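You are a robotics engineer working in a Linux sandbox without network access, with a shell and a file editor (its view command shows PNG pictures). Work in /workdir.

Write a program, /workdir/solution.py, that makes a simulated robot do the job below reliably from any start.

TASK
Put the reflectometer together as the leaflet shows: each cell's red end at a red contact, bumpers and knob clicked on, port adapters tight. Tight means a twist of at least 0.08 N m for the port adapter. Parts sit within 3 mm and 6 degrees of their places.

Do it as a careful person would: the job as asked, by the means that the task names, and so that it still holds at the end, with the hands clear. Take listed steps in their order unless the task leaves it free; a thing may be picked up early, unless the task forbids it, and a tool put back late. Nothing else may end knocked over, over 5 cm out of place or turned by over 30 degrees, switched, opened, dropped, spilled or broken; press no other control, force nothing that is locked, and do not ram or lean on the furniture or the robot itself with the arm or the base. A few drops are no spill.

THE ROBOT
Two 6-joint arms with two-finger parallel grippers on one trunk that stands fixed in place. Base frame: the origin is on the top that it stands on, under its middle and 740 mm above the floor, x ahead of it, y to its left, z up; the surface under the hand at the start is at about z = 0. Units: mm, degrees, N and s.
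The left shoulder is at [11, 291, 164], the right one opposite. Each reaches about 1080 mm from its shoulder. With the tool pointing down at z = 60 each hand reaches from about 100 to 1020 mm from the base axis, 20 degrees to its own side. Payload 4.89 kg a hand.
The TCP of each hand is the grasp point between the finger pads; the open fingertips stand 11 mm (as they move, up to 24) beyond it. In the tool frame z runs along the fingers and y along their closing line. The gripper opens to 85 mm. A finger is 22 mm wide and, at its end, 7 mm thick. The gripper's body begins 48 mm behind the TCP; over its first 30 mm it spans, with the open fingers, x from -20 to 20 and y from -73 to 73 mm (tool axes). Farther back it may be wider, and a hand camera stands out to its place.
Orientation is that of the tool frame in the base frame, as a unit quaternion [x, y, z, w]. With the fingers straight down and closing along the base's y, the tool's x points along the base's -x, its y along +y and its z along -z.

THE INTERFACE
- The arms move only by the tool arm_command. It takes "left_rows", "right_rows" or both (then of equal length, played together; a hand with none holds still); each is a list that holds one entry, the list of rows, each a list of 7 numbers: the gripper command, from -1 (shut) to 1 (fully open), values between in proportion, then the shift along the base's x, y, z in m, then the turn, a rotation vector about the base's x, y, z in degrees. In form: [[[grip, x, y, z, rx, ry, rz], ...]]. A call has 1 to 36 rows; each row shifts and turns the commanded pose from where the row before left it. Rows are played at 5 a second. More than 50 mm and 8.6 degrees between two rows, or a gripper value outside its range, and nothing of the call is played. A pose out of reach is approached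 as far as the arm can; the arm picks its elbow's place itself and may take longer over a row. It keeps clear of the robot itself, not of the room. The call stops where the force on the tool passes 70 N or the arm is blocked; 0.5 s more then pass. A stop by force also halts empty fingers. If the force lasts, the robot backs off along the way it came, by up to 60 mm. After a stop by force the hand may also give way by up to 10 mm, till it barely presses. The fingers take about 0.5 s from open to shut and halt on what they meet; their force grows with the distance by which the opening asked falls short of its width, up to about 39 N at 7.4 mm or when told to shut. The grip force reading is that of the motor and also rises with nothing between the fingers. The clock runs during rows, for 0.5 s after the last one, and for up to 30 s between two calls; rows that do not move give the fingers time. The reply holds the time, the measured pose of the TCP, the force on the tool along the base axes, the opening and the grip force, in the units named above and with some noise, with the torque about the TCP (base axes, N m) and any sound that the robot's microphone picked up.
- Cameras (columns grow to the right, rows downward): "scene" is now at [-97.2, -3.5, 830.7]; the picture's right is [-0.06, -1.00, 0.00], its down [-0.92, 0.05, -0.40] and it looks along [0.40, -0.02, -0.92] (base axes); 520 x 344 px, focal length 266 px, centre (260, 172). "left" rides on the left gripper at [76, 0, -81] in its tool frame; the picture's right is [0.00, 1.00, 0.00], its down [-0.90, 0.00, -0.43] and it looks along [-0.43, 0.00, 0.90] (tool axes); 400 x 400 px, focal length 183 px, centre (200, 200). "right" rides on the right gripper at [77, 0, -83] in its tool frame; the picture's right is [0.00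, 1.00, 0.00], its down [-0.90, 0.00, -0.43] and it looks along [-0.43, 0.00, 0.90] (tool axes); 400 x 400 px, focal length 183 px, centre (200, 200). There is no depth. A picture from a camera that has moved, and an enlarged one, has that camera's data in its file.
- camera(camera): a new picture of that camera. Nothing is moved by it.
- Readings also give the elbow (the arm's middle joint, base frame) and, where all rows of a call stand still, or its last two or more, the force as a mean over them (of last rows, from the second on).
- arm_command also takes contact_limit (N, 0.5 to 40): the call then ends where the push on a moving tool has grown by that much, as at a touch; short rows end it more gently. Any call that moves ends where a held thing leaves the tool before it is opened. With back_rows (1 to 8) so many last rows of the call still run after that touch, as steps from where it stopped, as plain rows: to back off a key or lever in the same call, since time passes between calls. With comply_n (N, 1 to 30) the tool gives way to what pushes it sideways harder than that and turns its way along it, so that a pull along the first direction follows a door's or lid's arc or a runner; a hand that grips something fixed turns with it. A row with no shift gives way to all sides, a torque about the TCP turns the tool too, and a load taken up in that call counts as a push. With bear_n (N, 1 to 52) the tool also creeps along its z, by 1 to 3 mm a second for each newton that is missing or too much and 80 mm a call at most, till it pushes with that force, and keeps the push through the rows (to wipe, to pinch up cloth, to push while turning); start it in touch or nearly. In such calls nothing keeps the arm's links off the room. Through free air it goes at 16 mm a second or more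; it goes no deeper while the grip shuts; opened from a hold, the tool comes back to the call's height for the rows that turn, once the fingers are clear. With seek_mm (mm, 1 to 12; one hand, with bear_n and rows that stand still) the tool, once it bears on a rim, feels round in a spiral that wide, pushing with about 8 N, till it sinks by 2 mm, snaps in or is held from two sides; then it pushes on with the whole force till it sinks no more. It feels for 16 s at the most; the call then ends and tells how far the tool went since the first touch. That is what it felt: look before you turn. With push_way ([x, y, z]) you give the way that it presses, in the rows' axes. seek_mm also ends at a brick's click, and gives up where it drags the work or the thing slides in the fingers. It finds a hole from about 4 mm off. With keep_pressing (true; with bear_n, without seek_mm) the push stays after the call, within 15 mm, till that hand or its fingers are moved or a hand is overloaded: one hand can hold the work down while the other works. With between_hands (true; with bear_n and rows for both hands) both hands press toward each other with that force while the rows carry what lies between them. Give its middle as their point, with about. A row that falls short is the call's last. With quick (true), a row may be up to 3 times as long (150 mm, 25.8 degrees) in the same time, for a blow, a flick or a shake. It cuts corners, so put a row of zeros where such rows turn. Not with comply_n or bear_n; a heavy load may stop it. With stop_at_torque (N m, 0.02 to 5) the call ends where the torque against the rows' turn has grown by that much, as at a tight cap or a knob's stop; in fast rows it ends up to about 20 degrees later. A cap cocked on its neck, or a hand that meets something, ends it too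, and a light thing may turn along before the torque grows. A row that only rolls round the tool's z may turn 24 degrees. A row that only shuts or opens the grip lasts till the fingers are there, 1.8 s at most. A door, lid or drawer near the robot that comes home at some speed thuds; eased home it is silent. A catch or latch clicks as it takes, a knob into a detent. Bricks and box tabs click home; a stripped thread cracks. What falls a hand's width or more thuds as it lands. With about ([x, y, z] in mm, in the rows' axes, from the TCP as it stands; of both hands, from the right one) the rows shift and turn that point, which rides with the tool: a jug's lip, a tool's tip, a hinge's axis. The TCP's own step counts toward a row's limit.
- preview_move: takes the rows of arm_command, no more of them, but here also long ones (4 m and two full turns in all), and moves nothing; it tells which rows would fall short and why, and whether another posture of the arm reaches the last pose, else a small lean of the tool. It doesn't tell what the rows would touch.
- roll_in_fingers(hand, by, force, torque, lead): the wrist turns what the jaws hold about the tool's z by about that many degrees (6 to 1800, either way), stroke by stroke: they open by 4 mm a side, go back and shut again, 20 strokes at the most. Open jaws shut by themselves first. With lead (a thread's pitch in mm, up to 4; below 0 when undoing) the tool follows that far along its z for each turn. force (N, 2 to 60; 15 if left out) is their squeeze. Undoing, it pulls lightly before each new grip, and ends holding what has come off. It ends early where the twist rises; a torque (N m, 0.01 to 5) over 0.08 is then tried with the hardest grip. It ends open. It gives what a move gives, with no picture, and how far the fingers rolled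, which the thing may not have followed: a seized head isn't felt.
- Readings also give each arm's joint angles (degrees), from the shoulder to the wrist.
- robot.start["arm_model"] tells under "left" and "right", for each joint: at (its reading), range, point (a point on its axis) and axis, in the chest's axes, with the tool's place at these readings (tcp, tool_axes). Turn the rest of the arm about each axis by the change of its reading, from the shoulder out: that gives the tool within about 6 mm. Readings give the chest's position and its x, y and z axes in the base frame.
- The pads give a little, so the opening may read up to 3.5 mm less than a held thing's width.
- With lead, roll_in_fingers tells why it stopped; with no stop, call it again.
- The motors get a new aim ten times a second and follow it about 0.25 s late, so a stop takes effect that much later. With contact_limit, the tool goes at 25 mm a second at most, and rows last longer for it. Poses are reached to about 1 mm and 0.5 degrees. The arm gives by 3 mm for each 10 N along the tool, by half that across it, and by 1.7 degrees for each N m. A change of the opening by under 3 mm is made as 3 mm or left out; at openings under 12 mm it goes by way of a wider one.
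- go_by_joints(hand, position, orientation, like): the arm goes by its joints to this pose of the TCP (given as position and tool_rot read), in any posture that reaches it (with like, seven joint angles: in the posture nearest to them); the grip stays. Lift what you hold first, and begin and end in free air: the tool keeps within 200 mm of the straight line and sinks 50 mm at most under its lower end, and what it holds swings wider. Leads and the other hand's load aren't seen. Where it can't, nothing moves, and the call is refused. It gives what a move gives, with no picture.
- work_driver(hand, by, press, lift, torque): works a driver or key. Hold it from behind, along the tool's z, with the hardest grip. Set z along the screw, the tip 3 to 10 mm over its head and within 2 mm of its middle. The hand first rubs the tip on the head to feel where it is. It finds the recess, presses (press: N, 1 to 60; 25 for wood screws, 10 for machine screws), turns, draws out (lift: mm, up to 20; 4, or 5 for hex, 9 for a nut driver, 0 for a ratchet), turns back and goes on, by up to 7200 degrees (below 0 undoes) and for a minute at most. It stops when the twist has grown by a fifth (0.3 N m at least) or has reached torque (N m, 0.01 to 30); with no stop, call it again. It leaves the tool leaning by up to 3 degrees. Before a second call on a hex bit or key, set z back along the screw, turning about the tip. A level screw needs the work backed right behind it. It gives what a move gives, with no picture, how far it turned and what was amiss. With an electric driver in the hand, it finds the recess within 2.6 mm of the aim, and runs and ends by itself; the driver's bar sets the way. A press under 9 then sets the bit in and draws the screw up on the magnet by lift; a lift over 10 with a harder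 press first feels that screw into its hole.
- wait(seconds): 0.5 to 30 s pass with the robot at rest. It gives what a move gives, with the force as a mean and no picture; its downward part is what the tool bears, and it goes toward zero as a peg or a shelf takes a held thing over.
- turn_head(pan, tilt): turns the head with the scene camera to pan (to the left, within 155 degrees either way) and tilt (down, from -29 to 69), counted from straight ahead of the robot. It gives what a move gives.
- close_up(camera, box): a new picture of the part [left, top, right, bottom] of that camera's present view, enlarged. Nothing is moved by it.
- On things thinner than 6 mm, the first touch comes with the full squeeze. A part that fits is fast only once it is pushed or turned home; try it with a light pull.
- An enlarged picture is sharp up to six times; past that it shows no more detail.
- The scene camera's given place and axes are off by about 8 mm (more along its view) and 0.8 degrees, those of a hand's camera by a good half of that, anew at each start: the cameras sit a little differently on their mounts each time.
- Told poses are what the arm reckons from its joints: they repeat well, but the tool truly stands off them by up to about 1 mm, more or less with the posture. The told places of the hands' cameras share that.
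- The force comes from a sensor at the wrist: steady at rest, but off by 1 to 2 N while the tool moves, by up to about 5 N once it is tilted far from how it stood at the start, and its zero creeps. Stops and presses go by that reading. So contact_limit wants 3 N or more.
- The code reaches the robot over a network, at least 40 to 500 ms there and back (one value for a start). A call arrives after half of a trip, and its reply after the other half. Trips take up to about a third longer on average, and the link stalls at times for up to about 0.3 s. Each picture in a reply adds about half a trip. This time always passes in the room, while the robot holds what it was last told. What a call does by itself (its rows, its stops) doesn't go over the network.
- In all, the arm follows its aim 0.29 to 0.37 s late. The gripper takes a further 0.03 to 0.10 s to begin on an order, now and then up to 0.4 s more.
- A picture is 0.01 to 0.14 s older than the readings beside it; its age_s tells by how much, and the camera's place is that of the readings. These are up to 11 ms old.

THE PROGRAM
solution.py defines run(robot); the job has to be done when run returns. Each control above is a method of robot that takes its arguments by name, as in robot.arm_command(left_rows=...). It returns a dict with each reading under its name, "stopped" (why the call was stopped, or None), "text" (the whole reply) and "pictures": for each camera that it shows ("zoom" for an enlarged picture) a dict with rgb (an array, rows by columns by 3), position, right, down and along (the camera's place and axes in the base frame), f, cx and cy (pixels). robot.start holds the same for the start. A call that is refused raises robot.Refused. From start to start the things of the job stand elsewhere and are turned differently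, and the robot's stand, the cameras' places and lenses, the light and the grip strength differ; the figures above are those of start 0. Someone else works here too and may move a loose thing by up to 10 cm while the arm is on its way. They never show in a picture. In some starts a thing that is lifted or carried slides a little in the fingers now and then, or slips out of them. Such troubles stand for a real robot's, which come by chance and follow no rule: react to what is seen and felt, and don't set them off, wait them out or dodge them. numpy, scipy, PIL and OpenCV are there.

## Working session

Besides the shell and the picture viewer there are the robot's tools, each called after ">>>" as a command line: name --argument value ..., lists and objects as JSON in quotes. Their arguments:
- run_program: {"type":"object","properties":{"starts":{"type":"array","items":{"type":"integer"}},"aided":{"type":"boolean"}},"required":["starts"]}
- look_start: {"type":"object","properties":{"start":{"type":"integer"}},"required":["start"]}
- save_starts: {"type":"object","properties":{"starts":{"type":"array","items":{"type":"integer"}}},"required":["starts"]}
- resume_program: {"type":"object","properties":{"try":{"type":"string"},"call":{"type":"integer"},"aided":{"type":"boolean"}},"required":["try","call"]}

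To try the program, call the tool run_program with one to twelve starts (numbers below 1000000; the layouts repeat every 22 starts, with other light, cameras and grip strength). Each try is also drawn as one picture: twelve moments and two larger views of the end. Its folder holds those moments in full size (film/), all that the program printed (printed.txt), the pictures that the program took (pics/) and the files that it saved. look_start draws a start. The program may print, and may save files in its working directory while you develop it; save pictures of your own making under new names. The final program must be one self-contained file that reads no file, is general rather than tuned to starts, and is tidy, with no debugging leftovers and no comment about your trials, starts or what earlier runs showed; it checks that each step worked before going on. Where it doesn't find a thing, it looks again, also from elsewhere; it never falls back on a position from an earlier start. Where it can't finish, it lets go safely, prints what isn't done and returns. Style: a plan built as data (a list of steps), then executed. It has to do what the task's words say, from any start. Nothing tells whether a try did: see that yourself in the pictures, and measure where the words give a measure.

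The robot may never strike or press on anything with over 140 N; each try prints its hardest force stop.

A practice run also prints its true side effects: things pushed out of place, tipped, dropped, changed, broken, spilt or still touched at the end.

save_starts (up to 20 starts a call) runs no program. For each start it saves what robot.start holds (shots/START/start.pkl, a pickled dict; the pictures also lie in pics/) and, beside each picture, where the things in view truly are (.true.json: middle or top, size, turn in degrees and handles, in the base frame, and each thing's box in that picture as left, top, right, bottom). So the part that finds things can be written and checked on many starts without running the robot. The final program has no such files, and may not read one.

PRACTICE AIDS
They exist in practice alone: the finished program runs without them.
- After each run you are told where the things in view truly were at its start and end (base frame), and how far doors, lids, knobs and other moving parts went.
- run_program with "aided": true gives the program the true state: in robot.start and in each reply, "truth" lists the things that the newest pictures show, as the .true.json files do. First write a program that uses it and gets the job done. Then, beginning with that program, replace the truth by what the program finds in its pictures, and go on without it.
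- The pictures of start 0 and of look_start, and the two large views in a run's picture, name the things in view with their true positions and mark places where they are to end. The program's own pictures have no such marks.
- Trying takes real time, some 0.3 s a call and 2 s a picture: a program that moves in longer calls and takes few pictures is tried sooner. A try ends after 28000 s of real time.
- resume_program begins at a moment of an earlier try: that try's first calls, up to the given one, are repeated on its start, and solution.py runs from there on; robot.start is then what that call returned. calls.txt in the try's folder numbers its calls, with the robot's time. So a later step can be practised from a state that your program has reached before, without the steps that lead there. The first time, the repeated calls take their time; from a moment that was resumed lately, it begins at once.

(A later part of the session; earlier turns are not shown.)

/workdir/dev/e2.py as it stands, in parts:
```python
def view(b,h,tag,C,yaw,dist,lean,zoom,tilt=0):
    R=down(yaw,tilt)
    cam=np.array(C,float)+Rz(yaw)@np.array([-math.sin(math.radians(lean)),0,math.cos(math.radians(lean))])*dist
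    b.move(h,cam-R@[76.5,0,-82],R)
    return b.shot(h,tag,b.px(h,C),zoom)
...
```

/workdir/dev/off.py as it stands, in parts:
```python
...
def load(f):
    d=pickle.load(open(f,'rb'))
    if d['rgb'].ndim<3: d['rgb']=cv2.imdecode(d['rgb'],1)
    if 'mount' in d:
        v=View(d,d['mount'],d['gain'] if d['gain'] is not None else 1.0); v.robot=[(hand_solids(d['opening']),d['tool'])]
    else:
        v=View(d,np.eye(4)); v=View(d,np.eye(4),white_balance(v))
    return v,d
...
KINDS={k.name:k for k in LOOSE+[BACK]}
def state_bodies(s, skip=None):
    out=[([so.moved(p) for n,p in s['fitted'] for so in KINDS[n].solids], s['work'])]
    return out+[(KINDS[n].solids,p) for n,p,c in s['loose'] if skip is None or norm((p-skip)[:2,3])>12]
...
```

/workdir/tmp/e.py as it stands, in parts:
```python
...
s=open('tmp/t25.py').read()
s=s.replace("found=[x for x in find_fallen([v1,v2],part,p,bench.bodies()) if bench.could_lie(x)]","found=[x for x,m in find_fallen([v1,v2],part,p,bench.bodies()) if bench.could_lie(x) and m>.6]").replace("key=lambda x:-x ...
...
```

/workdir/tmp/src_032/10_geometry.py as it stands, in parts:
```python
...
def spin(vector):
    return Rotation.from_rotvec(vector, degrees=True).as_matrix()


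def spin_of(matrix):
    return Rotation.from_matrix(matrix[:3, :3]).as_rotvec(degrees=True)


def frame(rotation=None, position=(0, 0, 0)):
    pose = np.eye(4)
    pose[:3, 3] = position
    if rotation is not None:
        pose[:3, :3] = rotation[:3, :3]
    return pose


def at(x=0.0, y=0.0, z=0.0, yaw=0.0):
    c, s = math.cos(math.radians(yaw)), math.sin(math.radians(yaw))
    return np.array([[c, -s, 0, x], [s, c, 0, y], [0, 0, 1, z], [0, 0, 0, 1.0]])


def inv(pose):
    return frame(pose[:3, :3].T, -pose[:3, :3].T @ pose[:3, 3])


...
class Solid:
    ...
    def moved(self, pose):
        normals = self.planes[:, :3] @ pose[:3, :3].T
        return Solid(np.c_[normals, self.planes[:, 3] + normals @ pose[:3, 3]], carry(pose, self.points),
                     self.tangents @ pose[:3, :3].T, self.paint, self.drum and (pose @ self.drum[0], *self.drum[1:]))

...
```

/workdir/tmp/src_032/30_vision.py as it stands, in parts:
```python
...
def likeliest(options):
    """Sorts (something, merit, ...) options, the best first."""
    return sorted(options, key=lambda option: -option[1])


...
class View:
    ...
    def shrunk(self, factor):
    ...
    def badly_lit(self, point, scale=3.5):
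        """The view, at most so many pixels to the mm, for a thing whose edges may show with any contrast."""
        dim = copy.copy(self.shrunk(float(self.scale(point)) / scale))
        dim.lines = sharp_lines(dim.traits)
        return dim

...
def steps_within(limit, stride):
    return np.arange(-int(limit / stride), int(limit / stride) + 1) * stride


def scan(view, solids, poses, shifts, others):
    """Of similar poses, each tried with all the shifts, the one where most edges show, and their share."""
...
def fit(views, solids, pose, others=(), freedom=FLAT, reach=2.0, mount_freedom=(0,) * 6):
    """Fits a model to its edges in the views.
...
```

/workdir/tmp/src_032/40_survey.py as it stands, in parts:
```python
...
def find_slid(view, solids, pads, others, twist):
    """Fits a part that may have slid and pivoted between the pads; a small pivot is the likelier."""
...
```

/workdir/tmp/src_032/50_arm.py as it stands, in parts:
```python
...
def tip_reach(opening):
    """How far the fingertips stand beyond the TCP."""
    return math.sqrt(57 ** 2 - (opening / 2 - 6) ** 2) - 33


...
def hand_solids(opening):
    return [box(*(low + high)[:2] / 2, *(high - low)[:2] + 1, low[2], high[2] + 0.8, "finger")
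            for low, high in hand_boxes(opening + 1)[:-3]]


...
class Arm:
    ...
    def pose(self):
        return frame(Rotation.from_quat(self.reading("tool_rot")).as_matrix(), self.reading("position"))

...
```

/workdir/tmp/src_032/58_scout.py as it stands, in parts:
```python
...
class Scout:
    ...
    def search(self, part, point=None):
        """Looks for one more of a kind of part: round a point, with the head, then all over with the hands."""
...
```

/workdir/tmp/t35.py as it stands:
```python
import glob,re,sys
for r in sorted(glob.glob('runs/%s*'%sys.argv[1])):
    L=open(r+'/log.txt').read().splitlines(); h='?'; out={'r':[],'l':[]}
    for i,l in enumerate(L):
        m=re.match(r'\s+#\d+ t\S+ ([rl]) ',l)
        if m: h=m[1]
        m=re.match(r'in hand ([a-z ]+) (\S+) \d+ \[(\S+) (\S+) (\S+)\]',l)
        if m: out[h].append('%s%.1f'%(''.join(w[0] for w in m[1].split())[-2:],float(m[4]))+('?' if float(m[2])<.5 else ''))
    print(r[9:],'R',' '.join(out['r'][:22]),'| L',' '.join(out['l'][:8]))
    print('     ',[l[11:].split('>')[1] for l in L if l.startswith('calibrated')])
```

```bash
cd /workdir && python3 tmp/t35.py 032; python3 tmp/t35.py 025; grep -n "in hand\|slid?" runs/032_start13/log.txt | head -30
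```

```text
start0 R c0.7 c0.4 c0.3 c0.7 dm0.5 dm0.2 kc0.6 kc0.5 kc-0.6? kc0.4 kc1.1 kc0.9 kc0.7 kc0.0? kc0.2 dm0.5 dm0.1 dm-0.3 fs0.3 fs0.4 cb0.3 cb-0.1 | L c0.6 c0.1 lm0.6 lm-0.1 kb0.8 kb-0.4 cb-0.2 jk-0.2
      [' 0.84 [2.88 -1.19 -12.88] [-0.28 0.12 0.05]', ' 0.80 [-3.32 -1.03 3.46] [0.15 -0.28 -0.08]']
start1 R c0.5 c0.2 c0.8 c0.0 c1.1 c-0.1 lm0.9 lm0.2 kc0.7 kc0.2 kc0.3 kc0.1 dm1.0 dm0.2 cb0.5 pa0.3 jk0.4 | L dm-0.7 dm0.1 kb-0.4 kb0.2 fs-0.3 fs-0.3 cb-0.1 cb-0.4
      [' 0.71 [3.34 -4.16 10.06] [-0.37 0.16 0.41]', ' 0.79 [-5.10 -2.16 -11.07] [-0.38 0.20 0.01]']
start10 R c0.0 c-0.2 c0.1 c-0.1 c0.0 c-0.1 dm-0.4 dm-0.5 kc-0.2 kc-0.7 kc-0.3 | L lm-0.5 lm-0.2 lm0.7 kb-0.3 kb0.0 kc0.2
      [' 0.83 [-3.02 1.45 -5.00] [0.18 -0.31 -0.05]', ' 0.86 [-2.39 -2.09 -10.46] [-0.21 0.06 0.06]']
start11 R c0.4 c-0.1? c-0.4 c-0.2 c0.1 c0.1 dm-0.1 dm0.1 kc0.2 kc-0.2 kc0.5 kc-0.6 dm-0.4 dm-0.0 fs-0.1 fs-0.1 cb-0.2 pa-0.5 pa-0.6 jk0.1 jk-0.5 | L lm-1.1 lm0.2 kb0.6 kb-0.4 cb-0.3 cb-0.5 cb-0.5 cb-0.8
      [' 0.83 [-0.23 3.05 -7.34] [0.05 0.41 0.25]', ' 0.80 [2.43 0.11 -7.96] [0.01 -0.19 -0.11]']
start12 R c-0.4 c0.1 c0.2 c-0.1 c-0.1 c0.1 c-0.1 c-0.1 lm-0.0 lm-0.4 lm0.3 lm-0.2 dm-0.5 dm-0.3 kc-0.0? | L kb-0.8 kb0.0 kc0.2 kc-0.7
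      [' 0.77 [-1.55 3.10 -2.59] [0.01 -0.46 -0.33]', ' 0.76 [-2.49 -0.96 -1.60] [0.15 -0.17 -0.07]']
start13 R c1.1 c0.3 c1.1 c-0.1 lm1.4 lm-0.2 dm1.0 dm0.7 kc1.4 kc0.2? kc0.8? | L c-1.1 c-0.0 kb0.3 kb0.2
      [' 0.70 [2.50 2.77 5.86] [-0.02 0.36 0.10]', ' 0.69 [-0.33 -2.00 9.84] [-0.00 0.35 -0.47]']
start2 R c-0.0 c0.3 c-1.5 c0.2 c-1.1 c-0.3 lm-0.5 lm-0.3 dm-0.5 dm-0.1 dm-0.4 kb-1.3 kb-0.1 kc-1.0 kc-0.6 kc-1.1 kc-1.1 dm-0.6 dm-0.1 fs-0.8 fs-0.0 fs0.0 | L cb-0.1 cb-0.2 cb-0.4 cb-0.0? pa0.3? pa0.7
      [' 0.85 [1.64 -0.44 11.35] [0.24 0.35 -0.13]', ' 0.83 [0.01 3.65 -14.04] [0.02 0.14 0.25]']
start4 R c-0.4 c-0.0 c-0.9 c0.1 c0.0 c0.0 dm-0.5 dm-0.6 kc-0.7 kc-0.9 kc-0.5 dm-0.1 dm0.1 pa-0.7 | L lm0.0 lm1.3 lm-0.3 lm0.1 kb0.4 kb0.3 kc0.2 fs0.2?
      [' 0.83 [1.33 2.24 4.61] [-0.21 -0.48 -0.29]', ' 0.76 [3.94 -0.60 -4.10] [-0.50 -0.14 -0.12]']
start5 R c0.1 c0.1 c-0.3 c-0.1 c-0.4 c0.1 lm-1.1 lm-0.0 lm0.7 lm-0.1 lm0.2 dm-0.5 dm-0.5 kc-0.3 kc-0.8 cb0.1 cb-0.1 cb-0.6 pa-0.4 pa-0.3 jk-0.3 jk0.4 | L kb-0.1 kb-0.2 kc-0.2 kc-0.3 dm0.7 dm0.1 fs0.1 fs0.3
      [' 0.86 [2.30 -2.33 -7.19] [-0.71 0.15 -0.25]', ' 0.84 [-6.06 4.66 3.98] [0.02 0.47 0.23]']
start6 R c0.2 c0.1 c-0.5 c-0.1 c-0.1 c0.4 c-0.4 c0.2 lm0.2 lm-0.4 lm-0.1 lm0.3 dm-0.6 dm0.1 dm0.0 kc-0.6 kc-0.4 kc-0.3 kc0.6 dm-0.3 dm-0.2 fs0.3 | L kb0.3 kb-0.1 kc0.3 cb-0.0 cb0.6 cb-0.3 cb0.2 cb0.1
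      [' 0.76 [3.14 0.44 -0.23] [0.06 -0.06 -0.03]', ' 0.77 [0.42 3.35 -5.76] [-0.29 0.21 0.25]']
start8 R c0.1 c0.1 c0.2 c0.1 lm-0.7 lm0.1 | L c0.6 c-0.1 dm0.9 dm0.0 dm0.0 dm0.1 dm0.1 dm0.6
      [' 0.81 [1.50 -2.54 -3.79] [-0.21 0.12 0.03]', ' 0.83 [-6.44 -2.03 -0.41] [-0.14 -0.08 -0.75]']
start9 R c0.1 c-0.2 c-0.9 c0.2 c0.4 c-0.4 lm0.1 lm-0.2 dm-0.5 dm-0.8 kb-1.0 kb-0.1 kc-0.5 kc-0.5 kc-0.6 kc-0.6? kc-0.8 kc-1.1 dm-0.7 dm-0.1 cb-0.8 cb-0.4 | L fs0.1 fs-0.1 fs-0.2 cb-0.8
      [' 0.80 [1.25 0.00 7.63] [-0.44 0.30 0.09]', ' 0.76 [0.03 -2.82 -1.54] [-0.15 -0.32 0.11]']
start22 R c0.2 c-0.2 c0.1 c-0.1 dm-0.6 dm0.1 dm-0.2 kc0.5 kc-0.2 kc-0.4 kc-0.1 dm0.1 dm0.1 fs0.3 fs-0.1 cb-0.2 cb-0.2 cb-0.5 pa-0.3 pa-0.2 | L c0.2 c-0.0 lm0.4 lm-0.4 kb-0.1 kb0.3 kc0.5 cb-1.1
      [' 0.87 [3.27 0.29 6.16] [0.07 -0.13 -0.25]', ' 0.86 [2.35 4.02 6.92] [0.22 -0.10 -0.20]']
start23 R c-0.7 c0.5 c-0.2 c0.1 lm0.2 lm-0.1 lm-0.1 kc-0.1 kc-0.2? kc-0.5 kc0.1 dm0.5 dm-0.5 pa-1.2 jk-0.9 | L dm-0.1 dm0.3 dm0.0 kb0.4 kb0.0 fs0.8 fs0.1 cb0.0
      [' 0.86 [0.36 2.85 -5.93] [0.08 -0.25 -0.20]', ' 0.85 [-0.50 -2.65 0.55] [-0.43 -0.55 0.36]']
start25 R c-0.2 c0.2 c-0.5 c0.2 c-0.3 c0.2 lm-0.0 lm-0.0 lm-0.2 dm-0.1 dm-0.6 kc0.0 kc-0.2 kc-0.6 kc-0.6 kc-0.6 dm0.2 dm0.3 cb-0.1 cb0.1 cb-0.5 cb-0.6 | L kb-0.6 kb0.1 fs0.1 fs0.3
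      [' 0.81 [-3.53 0.48 2.11] [0.19 0.40 0.24]', ' 0.84 [0.84 -1.46 -2.05] [-0.92 -0.12 -0.34]']
start27 R c0.1 c0.1 c0.6 c-0.2 c0.5 c0.3 lm0.5 lm-0.0 dm-0.4 dm-0.1 kc0.0 kc0.1 kc0.1 dm0.1 dm-0.2 cb-0.2 pa-0.2 pa-0.4 jk0.7 jk0.2 | L kb-0.2 kb-0.2 kc-0.2 fs0.3 fs0.3 cb0.2 cb-0.1 cb0.1
      [' 0.84 [1.25 3.14 0.55] [0.29 -0.48 -0.71]', ' 0.82 [-3.06 3.88 -7.74] [-0.63 -0.09 0.48]']
start28 R c0.3 c-0.0 c0.0 c0.2 c0.5 c-0.3 c0.0 lm-0.6 lm-0.1 dm-0.4 dm0.3 dm-0.1 kc-0.2 kc0.3 kc0.1 kc-0.2 dm-0.2 dm-0.1 fs-0.4 fs-0.0 cb0.6 cb0.5 | L kb-0.3 kb-0.2 kc-0.0?
      [' 0.82 [-1.31 0.58 2.67] [0.12 -0.16 0.15]', ' 0.85 [1.08 -0.74 1.34] [-0.11 -0.03 0.36]']
start30 R c0.4 c-0.1 c-0.8 c0.3 lm-0.4 lm0.0 dm-0.5 dm-0.2 dm0.1 kb-0.4 kb-0.3 kc-0.8 fs-0.2 fs0.0 fs0.2 cb0.2 cb0.0 cb-0.6 cb0.4 pa-0.0 pa-0.5 jk-0.9 | L c-0.5 c-0.1 kc0.8? kc-0.1 kc0.6 dm0.0 dm-0.2
      [' 0.85 [-2.91 5.83 -5.70] [-0.47 0.49 -0.11]', ' 0.82 [0.72 3.65 2.14] [0.15 -0.37 0.23]']
start39 R c0.2 c0.2 c-0.7 c0.2 lm-0.7 lm-0.0 dm0.4 dm0.5 kc-0.0 kc-0.5 cb0.4 cb0.5 cb-0.2 cb-0.3 | L c0.1 c0.0 kb0.5 kb0.1 kc0.1 kc0.1 dm0.6 dm0.1
      [' 0.77 [0.55 0.84 -14.24] [0.37 -0.34 -0.18]', ' 0.73 [4.10 3.37 -1.53] [0.19 0.51 0.35]']
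start42 R c0.4 c0.1 c-0.4 c0.2 c-0.4 c0.4 c0.2 lm0.5 lm-0.1 dm-0.5 dm-0.0 dm-0.2 dm-0.2 pa-0.2 pa-0.3 jk-0.3 | L kb-0.3 kb-0.3 kb-0.2 kc-0.1 kc0.5 kc0.3 kc0.1 fs-1.0
      [' 0.83 [-1.17 -1.16 6.11] [-0.07 0.12 0.77]', ' 0.82 [-3.68 0.59 10.25] [-0.53 0.41 0.16]']
start46 R c-0.3 c0.1 c0.8 c-0.0 c0.7 c0.2 lm0.6 lm0.2 dm0.2 dm0.1 kc0.3 kc0.0 kc0.8 kc0.4 dm0.3 dm0.1 fs0.3 fs-0.2 fs0.5 pa0.3 pa0.5 jk0.5 | L kb-0.9 kb-0.1 cb-0.1 cb-0.1 cb-1.2 cb0.2
      [' 0.84 [2.42 1.02 1.58] [-0.29 -0.05 0.16]', ' 0.81 [-2.30 -0.65 4.40] [0.28 0.32 -0.19]']
start48 R c0.7 c-0.3 c0.3 c0.0 c0.5 c0.3 dm0.3 dm0.3 kc0.8 kc0.4 kc0.4 dm0.6 dm-0.2 pa0.1 pa0.1 jk-0.1 | L lm-0.1 lm0.8 kb0.1 kb-0.0 kc0.8 fs-0.3 fs0.1 cb0.0
      [' 0.84 [-3.49 -1.15 -2.94] [-0.20 -0.00 0.19]', ' 0.84 [5.20 0.70 3.99] [0.06 0.36 0.27]']
start51 R c0.3 c-0.1 c-0.9 c-0.2 lm-0.5 lm-0.1 kc-0.7 kc-0.7 kc-0.9 kc-0.8 kc-0.8 dm-0.1 dm-0.3 fs-0.2 fs-0.3 fs0.1 cb-0.7 pa-0.7 pa-0.8 jk-1.0 | L c0.4 c-0.1 dm0.2 dm-0.7 kb-0.7 kb0.3 cb0.0 cb-0.1
      [' 0.77 [2.25 0.02 8.29] [-0.23 0.20 -0.09]', ' 0.79 [0.98 -0.35 -0.60] [-0.35 0.04 0.14]']
start53 R c0.2 c-0.2 c-0.1 c-0.1 c0.5 c0.0 lm0.5 lm-0.3 dm-0.0 dm0.1 dm0.7 dm0.4 dm0.6 kc-0.4 kc0.5 kc0.2 kc0.6 kc0.1 dm0.4 dm-0.0 cb0.0 cb-0.0 | L kb0.0 kb0.1 fs-0.6 fs0.0 cb-0.2
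      [' 0.82 [7.85 0.47 3.76] [0.08 -0.17 -0.13]', ' 0.86 [1.36 -1.61 -7.02] [0.23 -0.11 -0.47]']
140:in hand cell 0.85 114 [-0.16 1.10 -0.05] [-0.01 0.26 -0.86]
148:in hand cell 0.89 76 [0.08 0.30 -0.02] [-0.00 -0.40 0.12]
179:in hand cell 0.85 123 [0.48 -1.09 0.04] [0.01 0.75 0.10]
190:in hand cell 0.80 89 [-0.05 -0.04 -0.06] [0.00 -0.14 0.09]
220:in hand cell 0.87 89 [-0.09 1.14 -0.11] [0.03 -0.69 -0.68]
229:in hand cell 0.85 82 [0.12 -0.07 -0.04] [0.03 -0.57 -0.39]
257:in hand laser module 0.91 99 [-0.57 1.39 -0.05] [0.07 -0.02 -0.74]
266:in hand laser module 0.89 87 [0.11 -0.20 -0.01] [0.01 -0.34 -0.15]
294:in hand detector module 0.86 81 [-0.02 1.04 0.06] [0.03 -0.07 -0.27]
303:in hand detector module 0.93 67 [-0.50 0.72 -0.12] [0.02 -0.76 -0.16]
370:in hand keypad board 0.77 289 [0.06 0.30 0.18] [-0.07 0.50 -0.01]
377:in hand keypad board 0.75 284 [0.19 0.23 0.01] [-0.04 -0.22 -0.15]
443:in hand red key cap 0.85 78 [-0.11 1.37 0.03] [0.00 0.00 0.00]
479:in hand blue key cap 0.31 72 [-0.12 0.17 -0.02] [0.00 0.00 0.00]
481:slid? 0.56 77 [-4.39 0.57 4.26] [-0.01 0.58 -0.00]
543:in hand blue key cap 0.27 74 [0.62 0.78 0.12] [0.00 0.00 0.00]
545:slid? 0.70 76 [-1.88 1.40 6.67] [-0.05 -14.45 -0.01]
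```

```bash
cd /workdir && ls runs/032_start13/fit | grep 025; ./fx 2 1.3 032:13:0256 032:13:0256b
```

```text
0255.jpg
0256.jpg
0256b.jpg
```

View /workdir/tmp/m.png

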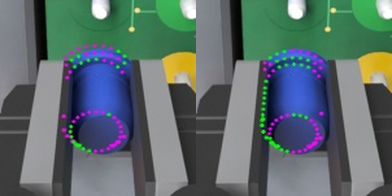

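```bash
cd /workdir && cat tmp/t23.py | head -20; cat > tmp/t36.py <<'E'
exec(open('dev/off.py').read())
import multiprocessing as mp, collections
def cases():
    out=[]
    for r in sorted(glob.glob('runs/025_*')+glob.glob('runs/032_*')):
        L=open(r+'/log.txt').read().splitlines(); first=True
        for i,l in enumerate(L):
            if l.startswith('pick'): first='lie 0' in l and ' t0.00' in l
            if l.startswith('in hand') and first: out.append((r,re.search(r'fit/(\d+)',L[i+1])[1])); first=False
    return out
def do(c):
    v,d=load('%s/rec/%s.pkl'%c); k=KINDS[d['held']]; w=min((g.width for g in k.grips),key=lambda w:abs(w-d['opening']))
    pads=at(z=tip_reach(w)-6); sol=[s.moved(inv(pads)@d['hold']) for s in k.solids]; o=state_bodies(d['state']); pose=d['tool']@pads; tw=float(k.period>0)
    b=v.badly_lit(pose[:3,3]); res=[]
    for y in (0,-1.2,1.2):
        b.robot=[(hand_solids(d['opening']),d['tool']@at(y=y))]
        f=fit([b],sol,pose@at(y=y),o,(0.8,1,.4,.5*tw,2*tw,tw)); res.append((f.support,(inv(pose)@f.pose)[:3,3],f.edges))
    return c,k.name,d['hand'],res
with mp.Pool(2) as P: R=P.map(do,cases())
pickle.dump(R,open('tmp/t36.pkl','wb'))
print(len(R))
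for c,n,h,res in R:
    b=max(res,key=lambda r:r[0])
    if norm(b[1]-res[0][1])>0.5 or b[0]<.6: print(c[0][5:],c[1],h[0],n,' | '.join('%.2f %s'%(s,np.round(p,1)) for s,p,e in res))
E
time python3 tmp/t36.py
```

```text
exec(open('dev/off.py').read())
def things_of(s):
    fitted=[(KINDS[n],p) for n,p in s['fitted']]
    work=Thing(Kind('work',[so.moved(p) for k,p in fitted for so in k.solids],'orange',360),s['work'])
    return [Thing(LEAFLET,s['leaflet']),work]+[Thing(KINDS[n],p) for n,p,c in s['loose']]
if __name__=='__main__':
  ims=[]
  for n,pt in (('0508',(447,-224)),('0567',(448,-207)),('0604',(448,-207))):
    v,d=load('runs/025_start39/rec/%s.pkl'%n)
    ch=Chart(v,np.add(pt,[[-200],[200]]))
    print(ch.strangers(ADAPTER,things_of(d['state'])))
    ims.append(np.clip(ch.rgb,0,255).astype(np.uint8))
    ims.append(np.uint8(np.stack(ch.masks('pale'),-1)*255))
  save(ims,4)
284
025_start22 0451 r corner bumper 0.42 [0.6 0.1 0.1] | 0.34 [ 0.4 -0.9  0.1] | 0.39 [0.6 0.6 0.1]
025_start23 0242 r blue key cap 0.21 [-0.6  0.3 -0.1] | 0.13 [-0.4 -1.6 -0.1] | 0.24 [-0.6  0.9 -0.1]
025_start23 0455 l corner bumper 0.65 [-0.6  0.3 -0.1] | 0.68 [-0.6  0.2 -0.1] | 0.75 [-0.7  1.1 -0.1]
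025_start27 0387 l corner bumper 0.59 [0.8 0.1 0.2] | 0.50 [ 0.9 -1.   0.2] | 0.54 [0.8 0.3 0.2]
025_start28 0259 l red key cap 0.24 [-0.4 -0.1 -0.1] | 0.29 [-0.5 -1.7 -0.1] | 0.14 [-0.5  1.8 -0.1]
025_start28 0504 r corner bumper 0.62 [-0.2 -0.4 -0. ] | 0.68 [-0.2 -1.1 -0. ] | 0.59 [-0.2 -0.2 -0. ]
025_start30 0203 l red key cap 0.18 [-0.4 -0.2 -0.1] | 0.25 [-0.5 -1.1 -0.1] | 0.25 [-0.4  0.8 -0.1]
025_start30 0274 l green key cap 0.56 [-1.   0.6 -0.2] | 0.54 [-1.   0.6 -0.2] | 0.54 [-1.   0.6 -0.1]
025_start46 0127 r laser module 0.34 [-0.6  0.5 -0.1] | 0.16 [-0.4 -1.2 -0.1] | 0.33 [-0.6  0.6 -0.1]
025_start46 0442 l corner bumper 0.32 [0.6 0.2 0.1] | 0.27 [ 0.7 -0.6  0.1] | 0.26 [0.6 0.6 0.1]
025_start51 0137 l detector module 0.51 [1.6 0.2 0.2] | 0.53 [ 1.6 -0.8  0.2] | 0.52 [1.6 0.2 0.3]
025_start51 0418 l corner bumper 0.63 [-0.   0.6  0. ] | 0.66 [0.  0.3 0. ] | 0.76 [0.  1.2 0.1]
032_start1 0429 l front shell 0.57 [ 0.3 -0.3  0.2] | 0.59 [ 0.3 -0.4  0.2] | 0.49 [0.3 0.1 0. ]
032_start11 0396 l corner bumper 0.65 [ 0.5 -0.3  0.1] | 0.68 [ 0.5 -1.2  0.1] | 0.67 [ 0.5 -0.4  0.1]
032_start11 0426 l corner bumper 0.69 [-0.4 -0.5 -0.1] | 0.73 [-0.5 -1.2 -0.1] | 0.62 [-0.5 -0.3 -0.1]
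032_start13 0256 r blue key cap 0.31 [-0.1  0.2 -0. ] | 0.31 [-0.  -0.9 -0. ] | 0.82 [-1.   1.7 -0.2]
032_start2 0546 l corner bumper 0.55 [-1.1 -0.4 -0.2] | 0.53 [-1.  -0.9 -0.2] | 0.52 [-1.  -0.  -0.2]
032_start2 0578 l corner bumper 0.15 [ 0. -0. -0.] | 0.13 [ 0.1 -1.4  0. ] | 0.15 [0.1 1.1 0. ]
032_start6 0310 r blue key cap 0.52 [ 0.6 -0.6  0.1] | 0.54 [ 0.6 -0.6  0.1] | 0.32 [0.4 1.4 0.1]
real	0m16.886s
user	0m31.309s
sys	0m0.454s
```

```bash
cd /workdir && cat > tmp/t37.py <<'E'
exec(open('dev/off.py').read())
import multiprocessing as mp, collections
def cases():
    out=[]
    for r in sorted(glob.glob('runs/025_*')+glob.glob('runs/032_*')+glob.glob('runs/029_*')):
        L=open(r+'/log.txt').read().splitlines(); first=True
        for i,l in enumerate(L):
            if l.startswith('pick'): first='lie 0' in l
            if l.startswith('slid?') and first: out.append((r,re.search(r'fit/(\d+)',L[i+1])[1]))
    return out
def find_slid2(view, solids, pads, others, twist):
    slides = np.array(list(itertools.product(steps_within(8, 0.6), (-1.1,0,1.1), steps_within(8, 0.6)))) @ pads[:3, :3].T
    coarse, pitches = view.shrunk(2), sorted(steps_within(20, 2), key=abs)
    starts = [scan(coarse, solids, [pads @ frame(spin([0, pitch, 0]))], slides, others) for pitch in pitches]
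    starts = [pads @ at(y=y) for y in (-1.2,1.2)]+[start for start, _ in starts[:1] + likeliest(starts[1:])[:3]]
    fits = [fit([view], solids, start, others, (2, 1, 2, 0.5, 3, twist)) for start in starts]
    return max(fits, key=lambda each: each.support - norm(spin_of(inv(pads) @ each.pose)) / 120- norm((pads - each.pose)[:3,3]) / 100)
def do(c):
    v,d=load('%s/rec/%s.pkl'%c); k=KINDS[d['held']]; w=min((g.width for g in k.grips),key=lambda w:abs(w-d['opening']))
    pads=at(z=tip_reach(w)-6); sol=[s.moved(inv(pads)@d['hold']) for s in k.solids]; o=state_bodies(d['state']); pose=d['tool']@pads; tw=float(k.period>0)
    b=v.badly_lit(pose[:3,3]); f=fit([b],sol,pose,o,(0.8,1,.4,.5*tw,2*tw,tw))
    res=[f,find_slid(b,sol,pose,o,tw),find_slid2(b,sol,pose,o,tw)]
    L=open(c[0]+'/log.txt').read().split('fit/'+c[1])[-1]; L=L.split('\n===')[0]
    out=re.findall(r'\n((?:proud|sought|DROP|set d) ?\S*)',L)[:2]
    return c,k.name,d['hand'],[(f.support,(inv(pose)@f.pose)[:3,3],spin_of(inv(pose)@f.pose)[1]) for f in res],out
with mp.Pool(2) as P: R=P.map(do,cases())
for c,n,h,res,out in R:
    print(c[0][5:].replace('_start',':'),c[1],h[0],n[:9],' | '.join('%.2f %s %.0f'%(s,np.round(p,1),e) for s,p,e in res),*out)
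E
time python3 tmp/t37.py
```

```text
025:22 0200 r red key c 0.74 [-0.5  0.5 -0. ] 0 | 0.75 [-1.6  0.5  1.3] -0 | 0.78 [-0.8  0.4  0.3] -0 proud 0.14
025:22 0221 r blue key  0.65 [ 0.  -0.2  0. ] 0 | 0.66 [-0.3 -0.2  0.4] 0 | 0.70 [-0.2 -0.3  0.3] -0 proud 0.41
025:22 0238 r blue key  0.73 [-0.2 -0.4  0. ] 0 | 0.71 [-0.4 -0.4  0.3] -1 | 0.76 [-0.4 -0.4  0.2] -1 proud 0.41
025:22 0263 l yellow ke 0.80 [-0.7  0.5 -0.1] 0 | 0.82 [-1.6  0.5  1.1] -0 | 0.86 [-0.   0.7 -1.2] -1 proud -0.33
025:22 0286 r green key 0.71 [-0.5 -0.1 -0.1] 0 | 0.68 [-1.1 -0.1  0.7] -1 | 0.72 [-0.5 -0.  -0.1] -0 proud -0.35
025:22 0451 r corner bu 0.42 [0.6 0.1 0.1] 0 | 0.87 [-1.6 -0.7  3.9] 0 | 0.83 [-2.1 -0.7  4.5] 0 proud -0.50
025:23 0220 r red key c 0.76 [-0.7 -0.3 -0.1] 0 | 0.75 [-1.  -0.3  0.3] -1 | 0.78 [-0.6 -0.1 -0.3] -1 proud -0.10
025:23 0242 r blue key  0.21 [-0.6  0.3 -0.1] 0 | 0.80 [-1.1  0.3 -2.5] -1 | 0.80 [-1.1  0.3 -2.5] -1 proud 9.58 sought 2.58
025:23 0263 r yellow ke 0.78 [-1.  -0.6 -0.2] 0 | 0.79 [-0.8 -0.7 -0.5] -0 | 0.76 [-1.1 -0.8 -0.2] -2 proud -0.54
025:23 0284 r green key 0.75 [-0.9  0.1 -0.1] 0 | 0.78 [-0.2  0.3 -1.1] -3 | 0.77 [-0.9  0.1 -0.2] -1 proud -0.19
025:25 0196 r red key c 0.69 [-0.6 -0.  -0.1] 0 | 0.73 [ 0.5 -0.  -1.5] -2 | 0.73 [-0.5  0.1 -0.2] -1 proud 7.05 sought 1.65
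025:25 0213 r red key c 0.66 [ 0.8 -0.2  0.3] 0 | 0.88 [-1.1 -0.3  2.9] -1 | 0.88 [-1.1 -0.3  2.9] -1 proud 7.05 sought 1.65
025:25 0235 r blue key  0.81 [-0.1 -0.6 -0. ] 0 | 0.81 [ 0.  -0.6 -0.2] -1 | 0.82 [-1.1 -0.6  1.2] -0 proud -0.89
025:25 0255 r yellow ke 0.62 [ 0.  -0.5  0. ] 0 | 0.63 [ 0.5 -0.5 -0.5] -1 | 0.62 [-0.  -0.3 -0.1] 0 proud -0.11
025:25 0275 r green key 0.71 [ 0.3 -0.6  0.1] 0 | 0.77 [-1.3 -0.7  2.1] 2 | 0.83 [-1.4 -0.9  2.4] 0 proud -0.23
025:27 0189 r red key c 0.79 [ 0.2 -0.   0.1] 0 | 0.79 [-1.   0.1  1.6] -1 | 0.79 [ 0.  -0.1  0.3] -1 proud -0.26
025:27 0211 r blue key  0.84 [-0.4  0.1 -0. ] 0 | 0.83 [-1.   0.1  0.8] -1 | 0.83 [-0.4  0.  -0. ] -1 proud -0.64
025:27 0236 l yellow ke 0.83 [ 0.2 -0.2  0.1] 0 | 0.83 [-0.6 -0.3  1.2] -0 | 0.83 [-0.6 -0.3  1.2] -0 proud -0.19
025:27 0261 r green key 0.76 [0.3 0.2 0.1] 0 | 0.76 [-0.2  0.2  0.7] -0 | 0.76 [-0.2  0.2  0.7] -0 proud -0.59
025:28 0111 r cell 0.59 [0.3 0.5 0.1] 0 | 0.99 [-1.8 -0.3  3. ] 0 | 1.00 [-1.7 -0.3  2.9] 0 proud -0.06
025:28 0259 l red key c 0.24 [-0.4 -0.1 -0.1] 0 | 0.85 [-2.  -0.6 -1.1] 1 | 0.85 [-2.  -0.6 -1.1] 1 proud 0.79
025:28 0299 r blue key  0.79 [-0.6  0.4 -0.1] 0 | 0.82 [-1.   0.3  0.3] -0 | 0.82 [-1.   0.3  0.3] -0 proud -0.36
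025:28 0319 r yellow ke 0.67 [-0.8  0.2 -0.1] 0 | 0.68 [-0.6  0.1 -0.3] -2 | 0.68 [-0.8  0.2 -0.1] -1 proud 0.47
025:28 0340 r green key 0.81 [ 0.4 -0.2  0.1] 0 | 0.83 [ 0.3 -0.2  0.3] -1 | 0.83 [ 0.1 -0.2  0.5] -1 proud -0.42
025:30 0203 l red key c 0.18 [-0.4 -0.2 -0.1] 0 | 0.57 [ 2.9  0.6 -6.5] 2 | 0.74 [-2.1  0.9 -0.3] -0 proud 9.51 sought 2.71
025:30 0224 l blue key  0.80 [-0.4 -0.1 -0. ] 0 | 0.80 [-1.  -0.1  0.9] 0 | 0.81 [-0.5 -0.   0.1] -0 proud 0.10
025:30 0248 r yellow ke 0.65 [-0.6 -0.8 -0.1] 0 | 0.68 [ 5.6 -0.8 -7.4] -3 | 0.71 [-0.6 -0.9 -0.2] -0 proud -0.73
025:30 0274 l green key 0.56 [-1.   0.6 -0.2] 0 | 0.55 [ 4.3  0.3 -6.8] 1 | 0.57 [-1.   0.6 -0.2] -1 proud 0.03
025:39 0246 l red key c 0.80 [-0.2  0.1 -0. ] 0 | 0.79 [-1.7  0.1  1.8] 0 | 0.82 [-0.4  0.2  0.1] -0 proud -0.19
025:39 0270 r blue key  0.79 [ 0.1 -0.   0.1] 0 | 0.81 [-1.4 -0.1  2. ] 0 | 0.84 [-0.   0.   0.4] -1 proud 0.11
025:39 0292 r yellow ke 0.79 [-0.4 -0.5 -0. ] 0 | 0.79 [-0.2 -0.5 -0.3] -2 | 0.78 [-0.6 -0.5  0.2] -0 proud -0.42
025:39 0316 l green key 0.71 [-0.6  0.2 -0.1] 0 | 0.71 [-2.6  0.2  2.6] -0 | 0.72 [-0.8  0.   0.3] -1 proud -0.26
025:42 0211 l red key c 0.86 [-0.4 -0.2 -0. ] 0 | 0.86 [-1.3 -0.2  1.2] 0 | 0.87 [-0.7 -0.3  0.4] -1 proud -0.41
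025:42 0232 l blue key  0.74 [-0.5  0.6 -0.1] 0 | 0.75 [-1.1  0.6  0.6] -0 | 0.77 [-0.6  0.7  0.1] -0 proud -0.16
025:42 0254 l yellow ke 0.76 [-1.2  0.3 -0.2] 0 | 0.84 [-0.2  0.1 -1.6] -3 | 0.84 [-1.2  0.2 -0.4] -1 proud -0.01
025:42 0275 l green key 0.80 [-0.4  0.2 -0.1] 0 | 0.79 [-0.2  0.2 -0.3] -1 | 0.79 [-0.4  0.3 -0.1] -1 proud -0.61
025:42 0306 r display m 0.84 [-0.6 -0.2 -0.2] -0 | 0.84 [-0.6 -0.2 -0.2] -0 | 0.84 [-0.6 -0.2 -0.2] -0
025:46 0206 r red key c 0.76 [-1.   0.3 -0.1] 0 | 0.81 [-2.7  0.6  2. ] 0 | 0.82 [-1.1  0.3 -0.1] -1 proud 0.05
025:46 0227 r blue key  0.75 [-0.9 -0.  -0.1] 0 | 0.81 [-1.8  0.   0.9] -1 | 0.83 [-1.1 -0.1  0.1] -1 proud 0.57
025:46 0248 r yellow ke 0.71 [-0.5  0.8 -0.1] 0 | 0.56 [ 6.2  0.3 -7.4] -4 | 0.78 [-1.4  0.9  1.1] -0 proud -0.40
025:46 0268 r green key 0.61 [-0.9  0.4 -0.2] 0 | 0.72 [-2.4  0.4  1.5] -1 | 0.75 [-1.2  0.3  0. ] -1 proud -0.09
025:46 0442 l corner bu 0.32 [0.6 0.2 0.1] 0 | 0.84 [-2.1  0.1  5.4] -1 | 0.84 [-2.1  0.1  5.4] -1 proud 6.94 sought -2.66
025:48 0210 r red key c 0.76 [-0.7  0.8 -0.1] 0 | 0.73 [-2.9  0.7  2.7] 1 | 0.79 [-1.4  0.9  0.7] -1 proud 0.04
025:48 0234 l blue key  0.78 [-0.   0.9  0.1] 0 | 0.62 [ 5.9  0.6 -6.4] -2 | 0.79 [-0.2  0.9  0.3] -1 proud -0.06
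025:48 0258 r yellow ke 0.82 [-0.5  0.4 -0.1] 0 | 0.83 [-1.5  0.4  1.1] 0 | 0.85 [-0.5  0.5 -0.2] -0 proud -0.83
025:48 0279 r green key 0.78 [-0.4  0.4  0. ] 0 | 0.76 [-1.6  0.3  1.5] 0 | 0.80 [-0.7  0.3  0.4] -1 proud -0.02
025:51 0137 l detector  0.51 [1.6 0.2 0.2] -1 | 0.88 [-0.3 -0.4  3.4] 0 | 0.88 [-0.2 -0.4  3.2] -0 proud -0.17
025:51 0161 l keypad bo 0.47 [-0.8 -0.7 -0.2] 1 | 0.60 [-1.4 -0.7 -0.1] -2 | 0.60 [-1.5 -0.8  0.1] -2 proud 0.04
025:51 0165 l keypad bo 0.63 [-0.1  0.4  0.1] -1 | 0.65 [-0.4  0.4  0.1] -1 | 0.65 [-0.4  0.4  0.1] -1
025:51 0193 r red key c 0.78 [-0.5 -0.9 -0.1] 0 | 0.77 [-0.1 -0.9 -0.7] -1 | 0.85 [-0.5 -1.  -0.2] -1 proud -0.66
025:51 0215 r blue key  0.86 [ 0.1 -0.6  0. ] 0 | 0.82 [ 0.  -0.6  0.2] -1 | 0.83 [ 0.1 -0.6  0.1] -1 proud -0.45
025:51 0251 r yellow ke 0.81 [-0.5 -0.7 -0.1] 0 | 0.81 [-1.  -0.7  0.5] 0 | 0.80 [-0.3 -0.7 -0.3] -1 proud -0.44
025:51 0273 r green key 0.67 [-0.  -0.9  0. ] 0 | 0.76 [-1.1 -1.   1.3] 2 | 0.77 [-1.  -1.2  1.3] -0 proud -0.36
025:51 0326 r front she 0.59 [ 0.4 -0.2  0.2] -1 | 0.78 [0.1 0.1 2.8] 1 | 0.78 [0.1 0.1 2.8] 1 proud 18.61 sought 2.31
025:51 0332 r front she 0.62 [0.2 0.2 0.2] -1 | 0.80 [-0.1  0.2  2.2] 0 | 0.80 [-0.1  0.2  2.2] 0
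025:53 0270 r red key c 0.86 [-0.7 -0.4 -0.1] 0 | 0.84 [-0.7 -0.4 -0.2] -1 | 0.84 [-0.7 -0.4 -0.2] -1 proud 10.88 sought 3.58
025:53 0388 r blue key  0.72 [-1.   0.4 -0.2] 0 | 0.73 [-2.2  0.5  1.2] 1 | 0.73 [-2.2  0.5  1.2] 1 proud -0.20
025:53 0410 r yellow ke 0.74 [-0.5  0.8 -0.1] 0 | 0.77 [-1.6  0.8  1.2] 0 | 0.78 [-0.6  0.9 -0. ] 0 proud -0.42
025:53 0451 r green key 0.71 [-1.6  0.1 -0.3] 0 | 0.71 [-3.2  0.   1.6] -0 | 0.71 [-3.2  0.   1.6] -0 proud 0.02
029:14 0543 l corner bu 0.57 [0.2 0.  0.1] 0 | 0.90 [-2.3  0.1  2.9] -2 | 0.88 [-1.6  0.1  2.1] -0 proud 7.30 sought -2.00
029:4 0213 r detector  0.37 [ 1.  -0.6  0.1] 1 | 0.90 [ 0.5 -0.7  2.2] -1 | 0.97 [ 0.3 -0.9  2.6] -2 proud -0.16
032:0 0613 r corner bu 0.59 [-0.3  0.3 -0. ] 0 | 0.88 [-2.9  0.1  3. ] -2 | 0.88 [-2.9  0.1  3. ] -2 proud 7.10 sought -2.50
032:1 0429 l front she 0.57 [ 0.3 -0.3  0.2] 0 | 0.52 [ 1.1 -0.  -0.1] -0 | 0.63 [ 0.8 -0.4  1. ] -0 proud 0.51
032:1 0489 l corner bu 0.57 [-0.5 -0.4 -0.1] 0 | 0.89 [-2.3 -0.7  1.6] -1 | 0.88 [-2.9 -0.8  2.3] -1 proud 6.22 sought -0.58
032:11 0060 r cell 0.06 [ 0.  -0.1  0. ] 0 | 0.01 [-3.   0.1 -7.8] 0 | 0.05 [ 0.1 -1.1  0.1] 0
032:11 0452 l corner bu 0.53 [ 0.  -0.5  0. ] 0 | 0.59 [ 0.4 -0.5 -0.5] -2 | 0.75 [-1.3 -1.   2.1] -1 set down DROPPED
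032:11 0505 l corner bu 0.55 [-0.1 -0.5  0. ] 0 | 0.97 [-3.  -0.6  5.2] -0 | 0.96 [-2.7 -0.7  4.7] 0 proud 7.19 sought 0.49
032:11 0523 l corner bu 0.57 [ 1.  -0.4  0.2] 0 | 0.76 [ 0.4 -0.8  1.4] -1 | 0.73 [-0.4 -0.7  2.7] -1 proud 7.19 sought 0.49
032:11 0720 r jog knob 0.56 [-0.6  0.1 -0.2] 0 | 0.74 [-2.3  0.   0.2] 0 | 0.74 [-2.3  0.   0.2] 0 proud -0.31
032:13 0256 r blue key  0.31 [-0.1  0.2 -0. ] 0 | 0.56 [-4.4  0.6  4.3] 1 | 0.80 [-1.2  1.7 -0. ] -0 proud 1.98 set down
032:2 0546 l corner bu 0.55 [-1.1 -0.4 -0.2] 0 | 0.85 [-2.9 -0.6  1.6] -2 | 0.87 [-3.3 -0.7  2. ] -2 proud 6.23 sought -1.47
032:2 0578 l corner bu 0.15 [ 0. -0. -0.] 0 | 0.82 [-2.8 -0.5 -3.5] -0 | 0.82 [-2.9 -0.6 -3.3] 0 proud 5.33 sought -1.37
032:4 0431 l front she 0.49 [0.1 0.2 0.2] -2 | 0.76 [-0.4 -0.   3.2] 0 | 0.76 [-0.4 -0.   3.2] 0 proud 15.91 proud -0.28
032:5 0576 l front she 0.55 [0.9 0.2 0.3] -2 | 0.80 [0.4 0.7 2.8] -1 | 0.80 [0.4 0.7 2.8] -1 proud 4.52 proud 3.86
032:5 0586 l front she 0.56 [-0.   0.3  0.2] 0 | 0.79 [-0.4  0.8  2.4] 1 | 0.79 [-0.4  0.7  2.4] 1 proud 3.86 sought 0.56
032:6 0310 r blue key  0.52 [ 0.6 -0.6  0.1] 0 | 0.70 [ 0.4 -0.7  0.6] 2 | 0.73 [-0.8 -0.7  2.3] 3 proud -0.17
032:6 0518 r corner bu 0.57 [-0.6 -0.3 -0.1] 0 | 0.89 [-3.1 -0.4  3. ] -2 | 0.89 [-3.1 -0.4  3. ] -2 proud 7.15 sought -2.55
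real	0m34.186s
user	1m3.967s
sys	0m2.495s
```

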